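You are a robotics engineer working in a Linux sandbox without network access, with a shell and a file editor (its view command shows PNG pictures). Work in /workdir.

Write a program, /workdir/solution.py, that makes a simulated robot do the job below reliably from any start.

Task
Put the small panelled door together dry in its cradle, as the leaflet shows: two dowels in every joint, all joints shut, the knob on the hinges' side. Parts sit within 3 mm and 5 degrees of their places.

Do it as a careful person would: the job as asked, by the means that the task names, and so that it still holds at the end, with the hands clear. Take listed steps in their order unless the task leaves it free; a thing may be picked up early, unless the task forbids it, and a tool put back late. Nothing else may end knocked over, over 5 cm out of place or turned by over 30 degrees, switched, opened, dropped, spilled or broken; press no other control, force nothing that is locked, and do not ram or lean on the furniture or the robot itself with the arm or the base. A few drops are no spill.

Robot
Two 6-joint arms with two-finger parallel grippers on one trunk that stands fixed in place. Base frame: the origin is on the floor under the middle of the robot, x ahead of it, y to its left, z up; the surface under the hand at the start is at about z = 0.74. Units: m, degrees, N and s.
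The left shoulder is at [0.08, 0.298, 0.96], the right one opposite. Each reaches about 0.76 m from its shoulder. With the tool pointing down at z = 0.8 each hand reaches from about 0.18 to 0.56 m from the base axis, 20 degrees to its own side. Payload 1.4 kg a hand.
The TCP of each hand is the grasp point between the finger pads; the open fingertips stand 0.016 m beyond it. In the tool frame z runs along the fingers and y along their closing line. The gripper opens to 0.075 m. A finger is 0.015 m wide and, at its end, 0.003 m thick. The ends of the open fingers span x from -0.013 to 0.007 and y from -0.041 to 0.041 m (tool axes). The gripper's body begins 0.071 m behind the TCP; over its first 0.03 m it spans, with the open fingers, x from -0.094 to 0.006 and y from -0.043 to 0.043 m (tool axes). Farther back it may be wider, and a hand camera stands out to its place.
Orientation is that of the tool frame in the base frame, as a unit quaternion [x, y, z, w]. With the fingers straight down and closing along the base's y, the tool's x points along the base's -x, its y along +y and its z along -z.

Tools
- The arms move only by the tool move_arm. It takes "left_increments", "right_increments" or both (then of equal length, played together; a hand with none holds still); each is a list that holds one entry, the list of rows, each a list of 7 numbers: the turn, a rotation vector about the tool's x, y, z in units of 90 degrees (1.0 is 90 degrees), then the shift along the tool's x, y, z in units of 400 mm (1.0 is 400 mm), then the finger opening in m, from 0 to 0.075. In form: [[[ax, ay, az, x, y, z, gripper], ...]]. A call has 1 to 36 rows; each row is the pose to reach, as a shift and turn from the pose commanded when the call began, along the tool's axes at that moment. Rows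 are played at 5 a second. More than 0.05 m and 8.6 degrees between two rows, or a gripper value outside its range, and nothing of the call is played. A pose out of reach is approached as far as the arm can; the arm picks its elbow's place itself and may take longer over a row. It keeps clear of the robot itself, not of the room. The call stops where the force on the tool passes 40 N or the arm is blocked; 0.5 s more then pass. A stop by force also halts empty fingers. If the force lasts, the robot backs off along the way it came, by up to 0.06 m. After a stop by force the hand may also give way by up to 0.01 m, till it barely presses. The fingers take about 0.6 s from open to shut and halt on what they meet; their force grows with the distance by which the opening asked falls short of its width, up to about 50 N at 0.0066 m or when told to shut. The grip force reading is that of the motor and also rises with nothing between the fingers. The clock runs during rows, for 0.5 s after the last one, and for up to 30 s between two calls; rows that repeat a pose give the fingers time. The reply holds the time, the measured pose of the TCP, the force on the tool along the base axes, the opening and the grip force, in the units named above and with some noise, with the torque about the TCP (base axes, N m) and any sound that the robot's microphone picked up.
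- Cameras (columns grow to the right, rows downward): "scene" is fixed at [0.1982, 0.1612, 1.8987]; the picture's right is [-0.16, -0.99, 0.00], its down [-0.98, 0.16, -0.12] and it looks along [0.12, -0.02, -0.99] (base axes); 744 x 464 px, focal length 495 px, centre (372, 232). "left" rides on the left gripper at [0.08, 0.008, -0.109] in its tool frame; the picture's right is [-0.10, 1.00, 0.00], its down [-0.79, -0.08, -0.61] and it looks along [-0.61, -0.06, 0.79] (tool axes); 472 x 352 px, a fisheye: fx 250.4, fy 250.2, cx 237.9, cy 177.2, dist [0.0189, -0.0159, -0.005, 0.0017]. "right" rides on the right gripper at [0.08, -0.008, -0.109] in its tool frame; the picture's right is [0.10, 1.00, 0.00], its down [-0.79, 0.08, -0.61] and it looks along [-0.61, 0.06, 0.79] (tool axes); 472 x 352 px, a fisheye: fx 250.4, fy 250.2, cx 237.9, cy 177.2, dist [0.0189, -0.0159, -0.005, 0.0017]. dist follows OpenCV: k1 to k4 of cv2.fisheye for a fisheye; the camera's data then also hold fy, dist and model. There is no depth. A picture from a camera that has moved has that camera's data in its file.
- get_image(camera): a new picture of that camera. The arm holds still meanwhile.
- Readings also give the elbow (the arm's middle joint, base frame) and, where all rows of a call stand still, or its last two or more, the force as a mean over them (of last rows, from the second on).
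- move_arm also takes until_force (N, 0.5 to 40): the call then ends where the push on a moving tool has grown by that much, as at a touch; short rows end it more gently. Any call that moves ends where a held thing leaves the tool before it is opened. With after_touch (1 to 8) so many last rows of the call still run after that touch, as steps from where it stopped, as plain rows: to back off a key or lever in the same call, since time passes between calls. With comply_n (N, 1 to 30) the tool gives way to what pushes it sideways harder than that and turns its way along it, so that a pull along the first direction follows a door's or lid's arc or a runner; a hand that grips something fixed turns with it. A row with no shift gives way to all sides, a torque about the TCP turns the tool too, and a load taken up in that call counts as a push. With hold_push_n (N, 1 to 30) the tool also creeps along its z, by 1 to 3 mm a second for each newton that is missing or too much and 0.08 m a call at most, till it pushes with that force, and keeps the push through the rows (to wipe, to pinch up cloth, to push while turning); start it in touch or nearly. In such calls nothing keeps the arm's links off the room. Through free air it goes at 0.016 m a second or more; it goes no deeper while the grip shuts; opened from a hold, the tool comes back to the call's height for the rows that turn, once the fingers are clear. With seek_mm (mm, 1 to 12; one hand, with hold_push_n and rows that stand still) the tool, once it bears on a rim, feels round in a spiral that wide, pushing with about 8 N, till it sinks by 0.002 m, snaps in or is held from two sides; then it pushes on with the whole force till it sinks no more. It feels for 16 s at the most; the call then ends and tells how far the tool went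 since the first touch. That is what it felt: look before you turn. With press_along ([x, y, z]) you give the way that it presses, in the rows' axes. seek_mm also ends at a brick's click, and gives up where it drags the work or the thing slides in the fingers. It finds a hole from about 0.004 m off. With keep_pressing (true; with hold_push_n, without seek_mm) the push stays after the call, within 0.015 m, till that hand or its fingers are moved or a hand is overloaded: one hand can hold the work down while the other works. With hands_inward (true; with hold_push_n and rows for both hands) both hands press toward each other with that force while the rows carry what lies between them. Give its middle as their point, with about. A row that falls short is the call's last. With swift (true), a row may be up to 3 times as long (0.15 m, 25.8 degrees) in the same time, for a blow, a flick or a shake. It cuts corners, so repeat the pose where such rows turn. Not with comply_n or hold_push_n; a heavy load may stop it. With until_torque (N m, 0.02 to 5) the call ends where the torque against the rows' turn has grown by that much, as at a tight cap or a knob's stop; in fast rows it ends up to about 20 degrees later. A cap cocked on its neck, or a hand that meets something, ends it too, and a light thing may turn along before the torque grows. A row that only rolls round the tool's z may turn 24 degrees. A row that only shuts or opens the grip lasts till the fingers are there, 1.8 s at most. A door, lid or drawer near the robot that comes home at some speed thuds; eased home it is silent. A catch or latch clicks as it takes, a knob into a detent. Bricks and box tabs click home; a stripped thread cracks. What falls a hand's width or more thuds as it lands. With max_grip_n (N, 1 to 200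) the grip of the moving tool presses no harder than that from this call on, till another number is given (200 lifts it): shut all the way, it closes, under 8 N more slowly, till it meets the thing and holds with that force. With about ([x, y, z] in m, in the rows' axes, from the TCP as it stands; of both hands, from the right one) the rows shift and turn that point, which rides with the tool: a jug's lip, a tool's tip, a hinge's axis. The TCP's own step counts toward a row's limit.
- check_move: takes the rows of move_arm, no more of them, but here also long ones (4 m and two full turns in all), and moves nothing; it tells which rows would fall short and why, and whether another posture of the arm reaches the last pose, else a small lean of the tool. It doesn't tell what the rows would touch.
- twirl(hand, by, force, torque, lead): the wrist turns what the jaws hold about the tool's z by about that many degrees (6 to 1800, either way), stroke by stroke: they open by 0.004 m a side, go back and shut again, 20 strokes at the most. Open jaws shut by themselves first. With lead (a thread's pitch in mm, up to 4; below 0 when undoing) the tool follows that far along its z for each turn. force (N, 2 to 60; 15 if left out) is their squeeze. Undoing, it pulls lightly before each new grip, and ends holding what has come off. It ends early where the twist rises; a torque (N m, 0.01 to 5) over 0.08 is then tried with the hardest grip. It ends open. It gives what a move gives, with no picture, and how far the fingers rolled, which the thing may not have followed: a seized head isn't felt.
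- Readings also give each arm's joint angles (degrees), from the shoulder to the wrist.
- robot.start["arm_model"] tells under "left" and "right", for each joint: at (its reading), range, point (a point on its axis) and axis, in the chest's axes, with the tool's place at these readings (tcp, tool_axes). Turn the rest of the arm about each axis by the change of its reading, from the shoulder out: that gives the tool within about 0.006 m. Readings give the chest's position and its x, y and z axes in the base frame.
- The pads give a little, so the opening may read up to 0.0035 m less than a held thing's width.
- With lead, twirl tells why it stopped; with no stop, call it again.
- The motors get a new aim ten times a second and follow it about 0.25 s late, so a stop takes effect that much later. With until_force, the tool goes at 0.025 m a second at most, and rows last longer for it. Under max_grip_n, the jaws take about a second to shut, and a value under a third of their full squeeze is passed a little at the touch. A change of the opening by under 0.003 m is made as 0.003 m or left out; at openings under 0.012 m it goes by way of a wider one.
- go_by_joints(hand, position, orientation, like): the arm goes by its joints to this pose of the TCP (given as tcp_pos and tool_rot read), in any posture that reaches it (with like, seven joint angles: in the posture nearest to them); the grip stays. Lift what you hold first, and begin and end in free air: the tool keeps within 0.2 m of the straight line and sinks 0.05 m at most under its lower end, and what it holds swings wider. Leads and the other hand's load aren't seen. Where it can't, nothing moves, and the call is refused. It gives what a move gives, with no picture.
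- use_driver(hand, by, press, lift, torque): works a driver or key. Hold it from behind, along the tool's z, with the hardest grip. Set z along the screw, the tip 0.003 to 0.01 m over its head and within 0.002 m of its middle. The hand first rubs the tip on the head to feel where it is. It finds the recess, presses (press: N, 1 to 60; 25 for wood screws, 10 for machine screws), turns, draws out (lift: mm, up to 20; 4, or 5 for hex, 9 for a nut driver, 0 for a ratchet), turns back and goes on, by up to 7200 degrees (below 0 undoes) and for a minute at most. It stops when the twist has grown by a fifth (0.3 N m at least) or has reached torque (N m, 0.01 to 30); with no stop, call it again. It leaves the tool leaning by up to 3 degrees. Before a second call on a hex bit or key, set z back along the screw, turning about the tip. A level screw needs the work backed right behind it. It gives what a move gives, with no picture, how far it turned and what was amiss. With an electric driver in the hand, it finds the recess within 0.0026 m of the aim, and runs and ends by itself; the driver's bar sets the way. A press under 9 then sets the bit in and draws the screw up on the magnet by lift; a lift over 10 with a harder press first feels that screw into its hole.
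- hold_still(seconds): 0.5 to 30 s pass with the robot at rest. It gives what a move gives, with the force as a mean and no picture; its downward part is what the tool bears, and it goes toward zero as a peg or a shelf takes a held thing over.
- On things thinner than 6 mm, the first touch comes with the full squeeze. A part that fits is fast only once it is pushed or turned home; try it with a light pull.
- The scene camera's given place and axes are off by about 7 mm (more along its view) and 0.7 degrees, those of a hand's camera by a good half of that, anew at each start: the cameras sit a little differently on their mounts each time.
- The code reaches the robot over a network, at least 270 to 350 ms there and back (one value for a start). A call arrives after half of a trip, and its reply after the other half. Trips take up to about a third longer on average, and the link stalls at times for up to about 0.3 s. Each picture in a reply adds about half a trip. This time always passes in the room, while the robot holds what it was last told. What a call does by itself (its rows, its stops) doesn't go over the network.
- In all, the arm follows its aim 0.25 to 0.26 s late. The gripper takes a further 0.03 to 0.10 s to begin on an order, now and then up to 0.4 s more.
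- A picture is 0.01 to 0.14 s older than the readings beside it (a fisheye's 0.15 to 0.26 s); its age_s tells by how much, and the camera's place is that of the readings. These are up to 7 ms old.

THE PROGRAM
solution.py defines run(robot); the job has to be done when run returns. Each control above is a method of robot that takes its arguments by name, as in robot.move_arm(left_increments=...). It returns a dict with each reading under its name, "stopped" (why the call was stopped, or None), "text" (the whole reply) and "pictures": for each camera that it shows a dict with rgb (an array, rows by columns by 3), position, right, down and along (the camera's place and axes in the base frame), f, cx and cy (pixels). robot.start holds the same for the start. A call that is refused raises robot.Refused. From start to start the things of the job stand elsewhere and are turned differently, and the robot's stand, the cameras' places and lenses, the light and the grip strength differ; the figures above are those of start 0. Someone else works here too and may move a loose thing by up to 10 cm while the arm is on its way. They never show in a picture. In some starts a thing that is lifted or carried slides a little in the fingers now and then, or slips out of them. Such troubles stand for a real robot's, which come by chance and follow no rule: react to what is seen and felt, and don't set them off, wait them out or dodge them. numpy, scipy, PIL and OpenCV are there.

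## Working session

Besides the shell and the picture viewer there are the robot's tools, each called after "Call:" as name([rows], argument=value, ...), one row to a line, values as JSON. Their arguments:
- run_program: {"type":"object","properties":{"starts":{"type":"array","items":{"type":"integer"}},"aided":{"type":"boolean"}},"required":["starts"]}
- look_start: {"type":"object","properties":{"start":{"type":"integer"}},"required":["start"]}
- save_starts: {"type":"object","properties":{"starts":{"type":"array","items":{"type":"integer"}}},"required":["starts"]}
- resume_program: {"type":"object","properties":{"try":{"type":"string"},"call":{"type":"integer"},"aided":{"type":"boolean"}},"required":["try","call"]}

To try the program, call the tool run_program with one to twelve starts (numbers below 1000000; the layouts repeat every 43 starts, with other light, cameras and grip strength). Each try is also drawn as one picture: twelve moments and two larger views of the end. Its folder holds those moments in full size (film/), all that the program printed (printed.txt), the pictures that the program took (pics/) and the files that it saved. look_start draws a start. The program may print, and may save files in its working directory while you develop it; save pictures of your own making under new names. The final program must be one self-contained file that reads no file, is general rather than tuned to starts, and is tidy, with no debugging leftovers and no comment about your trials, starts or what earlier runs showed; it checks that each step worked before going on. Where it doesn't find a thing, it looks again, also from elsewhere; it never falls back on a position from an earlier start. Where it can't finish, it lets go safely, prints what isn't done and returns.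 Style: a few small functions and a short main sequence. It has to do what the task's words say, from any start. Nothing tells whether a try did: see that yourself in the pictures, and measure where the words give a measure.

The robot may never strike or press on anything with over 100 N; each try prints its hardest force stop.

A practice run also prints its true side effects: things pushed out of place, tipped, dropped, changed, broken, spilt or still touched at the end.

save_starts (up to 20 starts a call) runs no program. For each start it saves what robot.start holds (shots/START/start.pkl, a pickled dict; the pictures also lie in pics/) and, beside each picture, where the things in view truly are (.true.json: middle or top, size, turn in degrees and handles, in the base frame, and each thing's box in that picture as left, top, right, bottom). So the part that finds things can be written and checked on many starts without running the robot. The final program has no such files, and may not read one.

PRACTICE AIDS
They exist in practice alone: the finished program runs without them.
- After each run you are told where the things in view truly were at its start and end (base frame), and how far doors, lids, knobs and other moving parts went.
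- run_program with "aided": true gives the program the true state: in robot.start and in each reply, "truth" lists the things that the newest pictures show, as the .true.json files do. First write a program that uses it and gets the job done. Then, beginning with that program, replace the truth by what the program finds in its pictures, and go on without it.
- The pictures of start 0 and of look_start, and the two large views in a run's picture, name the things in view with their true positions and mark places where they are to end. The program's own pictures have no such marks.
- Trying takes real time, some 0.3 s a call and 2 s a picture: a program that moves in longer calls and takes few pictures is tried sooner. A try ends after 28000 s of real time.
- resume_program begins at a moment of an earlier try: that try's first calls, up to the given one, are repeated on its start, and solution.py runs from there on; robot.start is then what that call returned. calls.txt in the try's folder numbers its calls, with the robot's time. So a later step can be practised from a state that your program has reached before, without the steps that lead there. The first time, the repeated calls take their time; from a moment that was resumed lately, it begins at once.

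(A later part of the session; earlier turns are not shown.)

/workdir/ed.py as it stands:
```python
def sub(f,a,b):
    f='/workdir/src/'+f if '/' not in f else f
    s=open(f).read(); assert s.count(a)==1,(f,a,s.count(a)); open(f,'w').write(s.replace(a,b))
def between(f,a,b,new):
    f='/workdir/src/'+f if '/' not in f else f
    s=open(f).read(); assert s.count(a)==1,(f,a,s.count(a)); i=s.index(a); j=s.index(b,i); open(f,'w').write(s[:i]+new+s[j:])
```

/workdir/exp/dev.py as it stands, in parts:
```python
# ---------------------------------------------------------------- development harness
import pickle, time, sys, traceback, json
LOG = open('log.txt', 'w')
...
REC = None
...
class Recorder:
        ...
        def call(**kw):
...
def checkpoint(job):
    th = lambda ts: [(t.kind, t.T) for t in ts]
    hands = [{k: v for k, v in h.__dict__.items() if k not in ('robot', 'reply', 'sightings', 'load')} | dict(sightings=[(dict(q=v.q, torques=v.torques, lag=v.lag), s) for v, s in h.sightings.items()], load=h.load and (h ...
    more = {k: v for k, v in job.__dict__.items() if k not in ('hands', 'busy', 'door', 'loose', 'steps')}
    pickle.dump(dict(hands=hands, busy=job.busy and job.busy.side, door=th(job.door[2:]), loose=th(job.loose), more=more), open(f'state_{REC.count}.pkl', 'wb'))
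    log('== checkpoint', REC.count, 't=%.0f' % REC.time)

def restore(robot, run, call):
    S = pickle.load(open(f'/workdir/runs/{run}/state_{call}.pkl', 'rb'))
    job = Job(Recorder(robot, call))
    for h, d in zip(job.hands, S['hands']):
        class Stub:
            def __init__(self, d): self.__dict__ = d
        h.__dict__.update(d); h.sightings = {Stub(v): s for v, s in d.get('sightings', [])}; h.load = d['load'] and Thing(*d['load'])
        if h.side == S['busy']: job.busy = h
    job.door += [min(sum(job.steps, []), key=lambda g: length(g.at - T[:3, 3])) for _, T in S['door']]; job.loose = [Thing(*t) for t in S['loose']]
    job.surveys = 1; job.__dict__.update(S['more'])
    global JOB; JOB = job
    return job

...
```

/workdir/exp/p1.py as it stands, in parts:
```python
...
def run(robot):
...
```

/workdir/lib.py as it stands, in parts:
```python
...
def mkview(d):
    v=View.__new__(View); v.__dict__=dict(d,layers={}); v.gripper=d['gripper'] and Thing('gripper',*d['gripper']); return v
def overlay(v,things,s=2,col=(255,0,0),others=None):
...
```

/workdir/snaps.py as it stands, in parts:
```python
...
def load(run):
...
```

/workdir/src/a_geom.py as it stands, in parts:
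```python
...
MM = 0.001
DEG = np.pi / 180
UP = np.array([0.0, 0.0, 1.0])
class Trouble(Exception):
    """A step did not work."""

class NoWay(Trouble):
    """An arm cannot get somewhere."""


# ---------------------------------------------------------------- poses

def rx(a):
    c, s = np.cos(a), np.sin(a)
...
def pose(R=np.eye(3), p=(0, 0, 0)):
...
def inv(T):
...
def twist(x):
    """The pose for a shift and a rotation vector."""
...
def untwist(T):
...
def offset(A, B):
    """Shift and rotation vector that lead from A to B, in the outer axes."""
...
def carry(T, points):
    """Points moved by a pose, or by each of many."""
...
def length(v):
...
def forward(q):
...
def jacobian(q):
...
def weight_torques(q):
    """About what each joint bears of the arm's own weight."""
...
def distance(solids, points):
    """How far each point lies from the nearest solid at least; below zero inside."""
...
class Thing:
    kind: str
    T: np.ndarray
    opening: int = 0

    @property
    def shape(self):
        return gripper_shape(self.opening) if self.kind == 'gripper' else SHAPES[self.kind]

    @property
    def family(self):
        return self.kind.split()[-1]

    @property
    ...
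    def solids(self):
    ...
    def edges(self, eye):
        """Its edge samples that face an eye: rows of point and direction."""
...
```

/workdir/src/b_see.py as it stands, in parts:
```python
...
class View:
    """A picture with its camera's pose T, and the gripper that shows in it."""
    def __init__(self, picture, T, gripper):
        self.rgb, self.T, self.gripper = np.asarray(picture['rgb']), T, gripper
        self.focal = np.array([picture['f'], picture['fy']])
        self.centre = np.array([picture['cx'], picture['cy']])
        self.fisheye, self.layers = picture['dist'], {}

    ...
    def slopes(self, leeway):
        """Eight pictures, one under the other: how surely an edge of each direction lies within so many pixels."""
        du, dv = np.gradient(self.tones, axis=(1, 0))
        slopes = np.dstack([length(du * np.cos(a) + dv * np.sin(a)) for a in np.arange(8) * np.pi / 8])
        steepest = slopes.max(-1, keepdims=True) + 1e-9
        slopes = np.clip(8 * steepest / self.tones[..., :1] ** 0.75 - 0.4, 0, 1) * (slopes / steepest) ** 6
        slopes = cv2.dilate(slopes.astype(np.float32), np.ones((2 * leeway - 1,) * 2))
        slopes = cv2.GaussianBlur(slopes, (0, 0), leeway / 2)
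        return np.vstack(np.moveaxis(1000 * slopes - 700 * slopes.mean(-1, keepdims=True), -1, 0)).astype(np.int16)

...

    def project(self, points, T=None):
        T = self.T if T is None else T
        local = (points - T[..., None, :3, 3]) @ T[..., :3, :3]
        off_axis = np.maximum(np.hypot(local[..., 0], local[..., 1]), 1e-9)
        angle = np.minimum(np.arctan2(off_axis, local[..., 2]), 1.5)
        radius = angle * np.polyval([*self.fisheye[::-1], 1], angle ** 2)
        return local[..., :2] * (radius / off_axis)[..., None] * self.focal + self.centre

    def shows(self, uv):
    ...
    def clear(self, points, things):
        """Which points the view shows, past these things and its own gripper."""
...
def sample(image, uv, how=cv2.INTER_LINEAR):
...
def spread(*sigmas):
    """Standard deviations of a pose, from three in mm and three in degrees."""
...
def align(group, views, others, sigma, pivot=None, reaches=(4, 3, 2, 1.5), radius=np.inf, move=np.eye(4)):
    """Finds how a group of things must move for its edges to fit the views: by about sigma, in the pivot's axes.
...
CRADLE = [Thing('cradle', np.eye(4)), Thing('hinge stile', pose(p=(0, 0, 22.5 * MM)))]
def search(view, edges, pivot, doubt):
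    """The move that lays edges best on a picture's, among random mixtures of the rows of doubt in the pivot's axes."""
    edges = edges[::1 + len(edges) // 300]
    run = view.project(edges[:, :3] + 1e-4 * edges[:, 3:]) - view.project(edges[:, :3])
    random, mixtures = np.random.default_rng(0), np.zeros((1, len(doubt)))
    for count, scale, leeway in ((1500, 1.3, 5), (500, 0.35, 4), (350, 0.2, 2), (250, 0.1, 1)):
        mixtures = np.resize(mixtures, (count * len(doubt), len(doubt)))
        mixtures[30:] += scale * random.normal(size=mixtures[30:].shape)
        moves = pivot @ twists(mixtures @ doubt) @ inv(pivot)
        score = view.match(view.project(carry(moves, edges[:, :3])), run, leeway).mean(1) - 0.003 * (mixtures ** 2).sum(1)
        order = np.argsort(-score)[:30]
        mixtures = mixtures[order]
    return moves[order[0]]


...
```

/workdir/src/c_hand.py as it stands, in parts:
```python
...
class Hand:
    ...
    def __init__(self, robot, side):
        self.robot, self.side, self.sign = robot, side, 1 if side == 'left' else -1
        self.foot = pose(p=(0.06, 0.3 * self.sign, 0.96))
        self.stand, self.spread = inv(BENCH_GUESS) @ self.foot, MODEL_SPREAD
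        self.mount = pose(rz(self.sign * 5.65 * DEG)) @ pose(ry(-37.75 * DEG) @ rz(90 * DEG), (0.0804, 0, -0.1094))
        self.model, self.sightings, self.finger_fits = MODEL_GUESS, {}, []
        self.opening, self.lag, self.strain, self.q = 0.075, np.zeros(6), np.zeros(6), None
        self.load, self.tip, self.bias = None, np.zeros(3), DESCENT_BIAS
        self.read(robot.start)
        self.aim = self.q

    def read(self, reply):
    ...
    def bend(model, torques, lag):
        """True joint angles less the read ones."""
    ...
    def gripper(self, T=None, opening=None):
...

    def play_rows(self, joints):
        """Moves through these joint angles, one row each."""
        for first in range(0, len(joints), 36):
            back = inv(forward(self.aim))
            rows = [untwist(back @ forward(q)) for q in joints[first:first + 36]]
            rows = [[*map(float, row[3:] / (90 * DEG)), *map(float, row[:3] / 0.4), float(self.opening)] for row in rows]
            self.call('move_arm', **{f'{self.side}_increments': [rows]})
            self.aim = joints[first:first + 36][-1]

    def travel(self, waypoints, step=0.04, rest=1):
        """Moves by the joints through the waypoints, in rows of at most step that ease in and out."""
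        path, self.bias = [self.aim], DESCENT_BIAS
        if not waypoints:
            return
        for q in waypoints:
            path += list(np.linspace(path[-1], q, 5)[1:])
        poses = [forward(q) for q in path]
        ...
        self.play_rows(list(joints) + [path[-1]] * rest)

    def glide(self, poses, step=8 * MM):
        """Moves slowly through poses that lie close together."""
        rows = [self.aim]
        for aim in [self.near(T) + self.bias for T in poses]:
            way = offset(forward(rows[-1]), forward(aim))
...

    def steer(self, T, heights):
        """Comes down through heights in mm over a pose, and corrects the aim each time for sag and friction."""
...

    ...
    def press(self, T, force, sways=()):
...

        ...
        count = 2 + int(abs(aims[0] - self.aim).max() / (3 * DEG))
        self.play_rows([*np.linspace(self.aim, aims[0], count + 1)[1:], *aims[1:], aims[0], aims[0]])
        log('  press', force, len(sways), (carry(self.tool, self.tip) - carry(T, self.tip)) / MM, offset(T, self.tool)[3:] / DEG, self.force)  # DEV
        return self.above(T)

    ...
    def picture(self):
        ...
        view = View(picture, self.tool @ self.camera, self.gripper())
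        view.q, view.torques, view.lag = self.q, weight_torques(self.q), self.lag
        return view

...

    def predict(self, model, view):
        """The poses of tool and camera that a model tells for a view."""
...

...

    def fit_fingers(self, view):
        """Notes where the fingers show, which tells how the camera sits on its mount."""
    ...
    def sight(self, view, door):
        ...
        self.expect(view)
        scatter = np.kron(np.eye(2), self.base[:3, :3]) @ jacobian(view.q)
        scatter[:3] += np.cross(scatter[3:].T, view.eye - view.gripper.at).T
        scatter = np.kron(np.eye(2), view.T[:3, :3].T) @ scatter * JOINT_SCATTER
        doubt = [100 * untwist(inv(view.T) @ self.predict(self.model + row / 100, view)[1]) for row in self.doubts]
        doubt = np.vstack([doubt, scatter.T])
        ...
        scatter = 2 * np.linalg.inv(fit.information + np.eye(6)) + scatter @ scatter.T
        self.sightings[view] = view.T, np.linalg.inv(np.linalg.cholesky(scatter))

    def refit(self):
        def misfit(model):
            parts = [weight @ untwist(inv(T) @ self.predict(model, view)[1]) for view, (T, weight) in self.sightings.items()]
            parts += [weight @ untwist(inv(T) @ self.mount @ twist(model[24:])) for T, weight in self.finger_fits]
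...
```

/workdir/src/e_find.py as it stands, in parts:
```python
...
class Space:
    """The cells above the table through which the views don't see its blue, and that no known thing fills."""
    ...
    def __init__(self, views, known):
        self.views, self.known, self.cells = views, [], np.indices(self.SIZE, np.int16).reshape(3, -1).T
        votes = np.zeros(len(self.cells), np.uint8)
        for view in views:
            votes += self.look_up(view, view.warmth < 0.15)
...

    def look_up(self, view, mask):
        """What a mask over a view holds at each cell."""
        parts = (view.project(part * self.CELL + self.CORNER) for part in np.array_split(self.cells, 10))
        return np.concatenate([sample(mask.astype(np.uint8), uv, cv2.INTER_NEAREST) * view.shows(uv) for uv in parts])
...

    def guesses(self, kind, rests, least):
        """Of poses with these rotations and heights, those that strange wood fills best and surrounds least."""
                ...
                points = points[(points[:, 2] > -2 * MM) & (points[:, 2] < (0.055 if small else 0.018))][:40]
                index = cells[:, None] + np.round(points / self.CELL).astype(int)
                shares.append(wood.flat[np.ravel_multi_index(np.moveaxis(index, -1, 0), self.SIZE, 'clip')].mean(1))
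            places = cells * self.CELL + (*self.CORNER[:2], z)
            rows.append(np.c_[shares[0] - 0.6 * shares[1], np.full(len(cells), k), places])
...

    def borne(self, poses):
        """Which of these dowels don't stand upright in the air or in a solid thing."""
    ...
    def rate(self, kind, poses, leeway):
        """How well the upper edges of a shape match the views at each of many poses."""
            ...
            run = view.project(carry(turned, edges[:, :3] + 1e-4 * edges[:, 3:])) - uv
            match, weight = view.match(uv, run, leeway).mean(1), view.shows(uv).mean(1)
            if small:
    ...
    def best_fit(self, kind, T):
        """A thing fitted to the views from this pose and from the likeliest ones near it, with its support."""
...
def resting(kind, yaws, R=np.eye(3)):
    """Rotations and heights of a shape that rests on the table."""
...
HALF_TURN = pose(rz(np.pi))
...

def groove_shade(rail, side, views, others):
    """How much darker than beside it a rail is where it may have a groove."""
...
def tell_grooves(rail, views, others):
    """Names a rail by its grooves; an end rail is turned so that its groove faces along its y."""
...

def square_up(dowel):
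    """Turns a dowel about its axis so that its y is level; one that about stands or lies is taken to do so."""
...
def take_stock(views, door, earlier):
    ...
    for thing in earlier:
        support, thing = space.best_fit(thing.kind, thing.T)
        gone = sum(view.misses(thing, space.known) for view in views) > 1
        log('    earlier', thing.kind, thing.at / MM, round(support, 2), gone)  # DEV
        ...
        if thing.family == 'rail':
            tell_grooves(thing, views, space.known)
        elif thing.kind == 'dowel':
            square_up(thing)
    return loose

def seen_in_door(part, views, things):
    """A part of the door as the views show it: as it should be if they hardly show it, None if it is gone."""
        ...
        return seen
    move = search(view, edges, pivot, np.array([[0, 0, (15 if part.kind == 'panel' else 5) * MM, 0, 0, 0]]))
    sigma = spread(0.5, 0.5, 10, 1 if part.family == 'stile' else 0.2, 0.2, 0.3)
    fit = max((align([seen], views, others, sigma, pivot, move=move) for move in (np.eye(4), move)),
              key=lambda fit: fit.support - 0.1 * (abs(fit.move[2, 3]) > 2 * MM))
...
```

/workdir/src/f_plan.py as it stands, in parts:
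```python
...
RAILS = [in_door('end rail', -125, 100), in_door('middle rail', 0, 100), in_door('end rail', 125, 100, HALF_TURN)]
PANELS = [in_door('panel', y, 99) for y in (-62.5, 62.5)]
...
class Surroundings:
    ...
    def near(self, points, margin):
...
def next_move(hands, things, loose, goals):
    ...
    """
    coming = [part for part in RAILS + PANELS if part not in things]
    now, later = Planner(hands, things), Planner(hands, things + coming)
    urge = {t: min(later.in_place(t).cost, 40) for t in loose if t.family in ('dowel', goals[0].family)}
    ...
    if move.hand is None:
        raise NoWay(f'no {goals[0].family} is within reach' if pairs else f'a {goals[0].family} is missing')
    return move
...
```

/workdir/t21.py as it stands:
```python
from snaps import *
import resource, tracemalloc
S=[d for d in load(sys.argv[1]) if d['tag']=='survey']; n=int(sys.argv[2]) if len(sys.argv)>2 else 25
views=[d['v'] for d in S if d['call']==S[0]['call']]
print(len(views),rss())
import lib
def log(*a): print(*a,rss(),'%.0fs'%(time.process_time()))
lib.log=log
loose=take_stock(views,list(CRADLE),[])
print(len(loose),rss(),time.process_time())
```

```bash
cd /workdir
python - <<'E'
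from ed import *
# memory
sub('b_see.py',"self.fisheye, self.layers = picture['dist'], {}","self.fisheye = picture['dist']")
between('b_see.py',"        return np.vstack(np.moveaxis(1000 * slopes","    def project(",'''        return np.vstack(np.moveaxis(105 + 150 * slopes - 105 * slopes.mean(-1, keepdims=True), -1, 0)).round().astype(np.uint8)

    def match(self, uv, run, slopes):
        """How well edges run by these pixels in these directions."""
        layer = np.round(np.arctan2(run[..., 0], -run[..., 1]) / np.pi * 8) % 8
        return (sample(slopes, uv + layer[..., None] * (0, len(self.rgb))) / 150 - 0.7) * self.shows(uv)

''')
sub('b_see.py',"""        score = view.match(view.project(carry(moves, edges[:, :3])), run, leeway).mean(1) - 0.003 * (mixtures ** 2).sum(1)
        order = np.argsort(-score)[:30]
""","""        slopes = view.slopes(leeway)
        score = np.concatenate([view.match(view.project(carry(part, edges[:, :3])), run, slopes).mean(1)
                                for part in np.array_split(moves, 3 * len(doubt))])
        order = np.argsort(0.003 * (mixtures ** 2).sum(1) - score)[:30]
""")
sub('e_find.py',"        votes = np.zeros(len(self.cells), np.uint8)\n","        votes, self.slopes = np.zeros(len(self.cells), np.uint8), lru_cache(len(views))(View.slopes)\n")
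sub('e_find.py',"np.array_split(self.cells, 10))","np.array_split(self.cells, 40))")
sub('e_find.py',"match, weight = view.match(uv, run, leeway).mean(1), view.shows(uv).mean(1)","match, weight = view.match(uv, run, self.slopes(view, leeway)).mean(1), view.shows(uv).mean(1)")
between('e_find.py',"            places = cells * self.CELL","    def borne(",'''            fill, places = shares[0] - 0.6 * shares[1], cells * self.CELL + (*self.CORNER[:2], z)
            rows.append(np.c_[fill, np.full(len(cells), k), places][fill > least])
        rows = np.vstack(rows)
        rows = rows[np.argsort(-rows[:, 0])[:60000 if small else 2000]]
        poses = np.array([pose(R) for R, _ in rests])[rows[:, 1].astype(int)]
        poses[:, :3, 3] = rows[:, 2:]
        best = np.flatnonzero(self.borne(poses) | (not small))[:9000]
        match = np.concatenate([self.rate(kind, part, 1 if small else 3) for part in np.array_split(poses[best], 4)])
        return poses[best][np.argsort(-least * rows[best, 0] - match)]

''')
sub('c_hand.py',"        view.q, view.torques, view.lag = self.q, weight_torques(self.q), self.lag\n","        view.stance = (*self.q, *weight_torques(self.q), *self.lag)\n")
between('c_hand.py',"    def predict(self, model, view):","    def fit_fingers(",'''    def predict(self, model, stance):
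        """The poses of tool and camera that a model tells for the joints' readings, torques and lag."""
        q, torques, lag = np.reshape(stance, (3, 6))
        tool = self.stand @ twist(model[:6]) @ forward(q + self.bend(model, torques, lag))
        return tool, tool @ self.mount @ twist(model[24:])

    def expect(self, view):
        view.gripper.T, view.T = self.predict(self.model, view.stance)

''')
sub('c_hand.py',"@ jacobian(view.q)","@ jacobian(view.stance[:6])")
sub('c_hand.py',"self.predict(self.model + row / 100, view)[1]","self.predict(self.model + row / 100, view.stance)[1]")
sub('c_hand.py',"self.sightings[view] = view.T","self.sightings[view.stance] = view.T")
sub('c_hand.py',"self.predict(model, view)[1]) for view, (T, weight) in self.sightings.items()]","self.predict(model, stance)[1])\n                     for stance, (T, weight) in self.sightings.items()]")
sub('/workdir/exp/dev.py',"sightings=[(dict(q=v.q, torques=v.torques, lag=v.lag), s) for v, s in h.sightings.items()]","sightings=list(h.sightings.items())")
sub('/workdir/exp/dev.py',"""        class Stub:
            def __init__(self, d): self.__dict__ = d
        h.__dict__.update(d); h.sightings = {Stub(v): s for v, s in d.get('sightings', [])};""","""        h.__dict__.update(d); h.sightings = {(*v['q'], *v['torques'], *v['lag']) if isinstance(v, dict) else v: s for v, s in d.get('sightings', [])};""")
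sub('/workdir/exp/dev.py',"th = lambda ts: [(t.kind, t.T) for t in ts]","th = lambda ts: [(t.kind, t.T, 0, t.shades) for t in ts]")
sub('/workdir/exp/dev.py',"for _, T in S['door']]","for _, T, *_ in S['door']]")
sub('/workdir/exp/dev.py',"log('== checkpoint', REC.count, 't=%.0f' % REC.time)","log('== checkpoint', REC.count, 't=%.0f' % REC.time, 'rss', resource.getrusage(0).ru_maxrss // 1024, 'cpu %.0f' % time.process_time())")
sub('/workdir/exp/dev.py',"import pickle, time, sys, traceback, json","import pickle, time, sys, traceback, json, resource")
sub('/workdir/lib.py',"v.__dict__=dict(d,layers={})","v.__dict__=dict(d)")

# stops and row sizes
sub('a_geom.py','''class NoWay(Trouble):
    """An arm cannot get somewhere."""
''','''class NoWay(Trouble):
    """An arm cannot get somewhere."""


class Stopped(Trouble):
    """An arm met more resistance than the robot lets it push against."""
''')
sub('c_hand.py','''            self.aim = self.q
            raise Trouble(f"the {self.side} arm was stopped: {self.reply['stopped']}")''','''            self.aim, self.strain = self.q, np.zeros(6)
            raise Stopped(f"the {self.side} arm was stopped: {self.reply['stopped']}")''')
between('c_hand.py',"    def play_rows(self, joints):","    def travel(",'''    def play_rows(self, aims, step=0.048):
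        """Moves through these joint angles, one row each, or more where they lie over a step apart."""
        joints, turn = [self.aim], min(step / 0.15, 8.4 * DEG)
        for aim in aims:
            way = offset(forward(joints[-1]), forward(aim))
            joints += list(np.linspace(joints[-1], aim, 2 + int(max(length(way[:3]) / step, length(way[3:]) / turn)))[1:])
        for first in range(1, len(joints), 36):
            back = inv(forward(self.aim))
            rows = [untwist(back @ forward(q)) for q in joints[first:first + 36]]
            rows = [[*map(float, row[3:] / (90 * DEG)), *map(float, row[:3] / 0.4), float(self.opening)] for row in rows]
            self.call('move_arm', **{f'{self.side}_increments': [rows]})
            self.aim = joints[first:first + 36][-1]

''')
between('c_hand.py',"        rows = [self.aim]\n        for aim in [self.near(T)","    def steer(",'''        self.play_rows([self.near(T) + self.bias for T in [*poses, poses[-1]]], step)

''')
sub('c_hand.py',"""        self.play_rows([*np.linspace(self.aim, aims[0], count + 1)[1:], *aims[1:], aims[0], aims[0]])
""","""        with suppress(Stopped):
            self.play_rows([*np.linspace(self.aim, aims[0], count + 1)[1:], *aims[1:], aims[0], aims[0]])
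""")

# grooves
sub('a_geom.py',"    opening: int = 0\n","    opening: int = 0\n    shades: tuple = (0, 0)\n")
between('e_find.py',"def groove_shade(","def square_up(",'''def groove_shade(rail, side, shift, views, others):
    """How much darker than beside it a rail is where it may have a groove, if that lies aside by a shift in mm."""
    spots = np.array([(shift, side * 22, z) for z in (-55, 55)] + [(shift, side * 25, z) for z in (-20, 10, 40)]) * MM
    normals = np.array([-UP, UP] + [(0, side, 0)] * 3) @ rail.T[:3, :3].T
    rows = [carry(rail.T, spots + (x * MM, 0, 0)) for x in (-7, 0, 7)]
    shade, count = 0, 1e-9
    for view in views:
        sight = view.eye - rows[1]
        weight = (normals * sight).sum(1).clip(0) ** 2 / length(sight) ** 6
        weight *= np.all([view.clear(row, [t for t in others if t is not rail]) for row in rows], axis=0)
        one, middle, other = (sample(view.tones, view.project(row))[:, 0] for row in rows)
        shade, count = shade + weight @ (1 - middle / np.minimum(one, other)).clip(-0.2), count + weight.sum()
    return shade / count


def note_grooves(rail, views, others):
    """Notes for both narrow sides of a rail the darkest groove that has been seen there."""
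    shades = [max(groove_shade(rail, side, shift, views, others) for shift in (-2.5, 0, 2.5)) for side in (1, -1)]
    log('    grooves', np.array(shades))  # DEV
    rail.shades = np.maximum(rail.shades, shades)


def name_rails(rails, door):
    """The rail whose sides are most alike is the middle one; the others are turned to have the groove along their y."""
    middle = max(rails, key=lambda rail: min(rail.shades) - max(rail.shades) / 2, default=None)
    for rail in rails:
        rail.kind = 'middle rail' if rail is middle and RAILS[1] not in door else 'end rail'
        if rail.shades[1] > rail.shades[0]:
            rail.T, rail.shades = rail.T @ HALF_TURN, rail.shades[::-1]


''')
sub('e_find.py',"""        support, thing = space.best_fit(thing.kind, thing.T)
""","""        support, found = space.best_fit(thing.kind, thing.T)
        thing = replace(thing, T=found.T)
""")
sub('e_find.py',"""            tell_grooves(thing, views, space.known)
        elif thing.kind == 'dowel':
            square_up(thing)
""","""            note_grooves(thing, views, space.known)
        elif thing.kind == 'dowel':
            square_up(thing)
    name_rails([thing for thing in loose if thing.family == 'rail'], door)
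""")
sub('f_plan.py',"""    coming = [part for part in RAILS + PANELS if part not in things]
""","""    if sum(thing.family == goals[0].family for thing in loose) < len(goals):
        raise Trouble(f'a {goals[0].family} is missing')
    coming = [part for part in RAILS + PANELS if part not in things]
""")
sub('f_plan.py',"raise NoWay(f'no {goals[0].family} is within reach' if pairs else f'a {goals[0].family} is missing')","raise NoWay(f'no {goals[0].family} is within reach')")

# the stile's check
between('e_find.py',"    move = search(view, edges, pivot, np.array([[0, 0, (15","    fit = max((align([seen]",'''    rise, tilt = {'panel': (15, 0.2), 'stile': (10, 2)}.get(part.family, (5, 0.2))
    move = search(view, edges, pivot, np.diag(spread(0, 0, rise, tilt, 0, 0))[2:4])
    sigma = spread(0.5, 0.5, 10, tilt, 0.2, 0.3)
''')
E
cat > t17b.py <<'E'
from snaps import *
S=[d for d in load(sys.argv[1]) if d['tag']=='door'][-2:]
door=S[0]['T']; views=[d['v'] for d in S]
for p in door[2:]: seen_in_door(p,views,door)
E
OMP_NUM_THREADS=1 python t17b.py 036_start8;  OMP_NUM_THREADS=1 python t17b.py 036_start2; for s in 26 12; do OMP_NUM_THREADS=1 python t21.py 036_start$s 2>&1 | cut -c1-150 | grep -v dowel; done
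```

```text
  seen middle rail [  0. 100.] 1.4 [-0.04 -0.15  0.52  0.1  -0.12  0.2 ] 0.76 228
  seen end rail [-125.  100.] -0.8 [-0.06 -0.03 -0.26 -0.02 -0.11 -0.2 ] 0.81 262
  seen end rail [125. 100.] 1.4 [-0.23 -0.    0.46 -0.15 -0.15  0.34] 0.74 262
  seen knob stile [  0.  177.5] 11.3 [ 0.2  -1.8  10.39  3.93 -0.4  -0.26] 0.79 411
  seen end rail [125. 100.] -1.6 [ 0.15  0.17 -1.16 -0.08 -0.08 -0.11] 0.75 262
  seen middle rail [  0. 100.] -0.9 [-0.13 -0.01 -0.31  0.   -0.11 -0.21] 0.64 228
  seen end rail [-125.  100.] -2.1 [ 0.03 -0.11 -1.25 -0.06 -0.15  0.09] 0.72 262
  seen knob stile [  0.  177.5] 0.2 [-0.   -0.14  0.13  0.01 -0.25  0.08] 0.84 411
24 (108, 108)
    leaflet [ 198.83 -358.34   10.  ] tilt 0 0.75 0 0.3590060606060605 True (276, 360) 9s
    rack [  19.99 -325.32   11.  ] tilt 0 0.87 0 0.3233079526226734 True (276, 406) 15s
    knob stile [-150.26 -240.17   22.5 ] tilt 0 0.79 0 0.3688963585434174 True (263, 406) 21s
    knob [array([17, 17, 16]), array([24, 24, 24])] (263, 406) 21s
    stand [-61.47 356.52  14.  ] tilt 0 0.64 0 0.286378896882494 True (261, 406) 26s
    panel 0.66 1186 (261, 406) 26s
    panel 0.64 1417 (261, 406) 26s
    rail [-155.02  229.08   55.  ] tilt 0 0.81 0 0.31573033707865167 True (261, 406) 30s
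    rail [-175.09   24.45   55.  ] tilt 0 0.83 0 0.3579185520361991 True (261, 406) 30s
    rail [-117.64   95.78   55.  ] tilt 0 0.81 0 0.2874975562072336 True (261, 406) 30s
    grooves [ 0.83 -0.03] (245, 406) 35s
    grooves [0.63 0.82] (245, 406) 36s
    grooves [0.79 0.02] (245, 406) 36s
21 (245, 406) 36.367979423
25 (166, 166)
    leaflet [ 202.88 -340.43   10.  ] tilt 0 0.64 0 0.3549195784803107 True (263, 407) 11s
    rack [  19.94 -325.32   11.  ] tilt 0 0.91 0 0.3397049441786284 True (296, 439) 16s
    knob stile [-91.69 -24.42  22.5 ] tilt 0 0.82 0 0.4613692162417375 True (296, 439) 22s
    knob [array([25, 25, 25]), array([12, 12, 12])] (296, 439) 22s
    stand [-143.45  280.47   14.  ] tilt 0 0.69 0 0.33601360544217695 True (283, 439) 27s
    panel 0.52 1386 (284, 439) 27s
    panel 0.54 952 (291, 439) 27s
    rail [-18.44 361.72  55.  ] tilt 0 0.67 0 0.2796321070234114 True (293, 439) 32s
    rail [175.41 451.61  55.  ] tilt 0 0.56 0 0.20719008264462818 True (293, 439) 33s
    rail [ 14.3  533.85  55.  ] tilt 0 0.51 0 0.17638190954773872 True (293, 439) 34s
    grooves [0.74 0.04] (288, 439) 40s
    grooves [ 0.56 -0.1 ] (288, 439) 40s
    grooves [-0.01  0.19] (288, 439) 40s
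21 (288, 439) 40.477105587
```

```bash
cd /workdir && python - <<'E'
from ed import *
sub('e_find.py',"lru_cache(len(views))(View.slopes)","lru_cache(None)(View.slopes)")
between('e_find.py',"    def look_up(self, view, mask):","    def guesses(",'''    def at_cells(self, measure):
        """A measure of points, taken at each cell."""
        parts = np.array_split(self.cells, 1 + len(self.cells) // 40000)
        return np.concatenate([measure(part * self.CELL + self.CORNER) for part in parts])

    def look_up(self, view, mask):
        """What a mask over a view holds at each cell."""
        mask = mask.astype(np.uint8)
        return self.at_cells(lambda points: sample(mask, uv := view.project(points), cv2.INTER_NEAREST) * view.shows(uv))

    def add(self, thing):
        self.known.append(thing)
        self.cells = self.cells[self.at_cells(lambda points: distance(thing.solids(), points) > MM)]

''')
between('e_find.py',"                index = cells[:, None]","            fill, places",'''                indices = (np.ravel_multi_index((cells + step).T, self.SIZE, 'clip') for step in np.round(points / self.CELL).astype(int))
                shares.append(sum(wood.flat[index] for index in indices) / len(points))
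''')
E
OMP_NUM_THREADS=1 python t21.py 036_start26 2>&1 | cut -c1-150 | grep -v dowel; cat > t25.py <<'E'
from snaps import *
import tracemalloc
S=[d for d in load('036_start26') if d['tag']=='survey']; views=[d['v'] for d in S]
tracemalloc.start()
def pk(t): print(t,[x>>20 for x in tracemalloc.get_traced_memory()]); tracemalloc.reset_peak()
views[0].warmth; pk('warmth'); views[0].tones; pk('tones'); views[0].slopes(3); pk('slopes')
sp=Space(views,CRADLE); pk('space'); print(len(sp.cells))
p=sp.guesses('leaflet',resting('leaflet', range(-20, 21, 2)),.3); pk('guess')
sp.best_fit('leaflet',p[0]); pk('fit')
E
OMP_NUM_THREADS=1 python t25.py
```

```text
24 (108, 108)
    leaflet [ 198.83 -358.34   10.  ] tilt 0 0.75 0 0.3590060606060605 True (291, 291) 7s
    rack [  19.99 -325.32   11.  ] tilt 0 0.87 0 0.3233079526226734 True (291, 291) 9s
    knob stile [-150.26 -240.17   22.5 ] tilt 0 0.79 0 0.3688963585434174 True (291, 291) 11s
    knob [array([17, 17, 16]), array([24, 24, 24])] (291, 291) 11s
    stand [-61.47 356.52  14.  ] tilt 0 0.64 0 0.286378896882494 True (291, 291) 13s
    panel 0.66 1186 (291, 291) 13s
    panel 0.64 1417 (291, 291) 13s
    rail [-155.02  229.08   55.  ] tilt 0 0.81 0 0.31573033707865167 True (291, 291) 15s
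    rail [-175.09   24.45   55.  ] tilt 0 0.83 0 0.3579185520361991 True (291, 291) 15s
    rail [-117.64   95.78   55.  ] tilt 0 0.81 0 0.2874975562072336 True (291, 291) 15s
    grooves [ 0.83 -0.03] (291, 291) 19s
    grooves [0.63 0.82] (291, 291) 20s
    grooves [0.79 0.02] (291, 291) 20s
21 (218, 291) 19.881526242
warmth [0, 3]
tones [1, 5]
slopes [1, 37]
space [20, 57]
711327
guess [80, 127]
fit [80, 80]
```

```bash
cd /workdir && wc -l src/*.py exp/*.py && cat build.sh
```

```text
   374 src/a_geom.py
   192 src/b_see.py
   283 src/c_hand.py
    30 src/d_survey.py
   239 src/e_find.py
   276 src/f_plan.py
   363 src/g_work.py
     8 exp/all.py
    16 exp/collect.py
    79 exp/dev.py
    12 exp/e1.py
    20 exp/e2.py
    28 exp/e3.py
    15 exp/e4.py
    22 exp/e5.py
    20 exp/e6.py
    23 exp/e7.py
    19 exp/e8.py
    29 exp/e9.py
     7 exp/f1.py
    15 exp/f2.py
    33 exp/p1.py
  2103 total
#!/bin/sh
cd /workdir; cat src/[a-w]_*.py exp/dev.py exp/$1.py > solution.py; python -m py_compile solution.py
```

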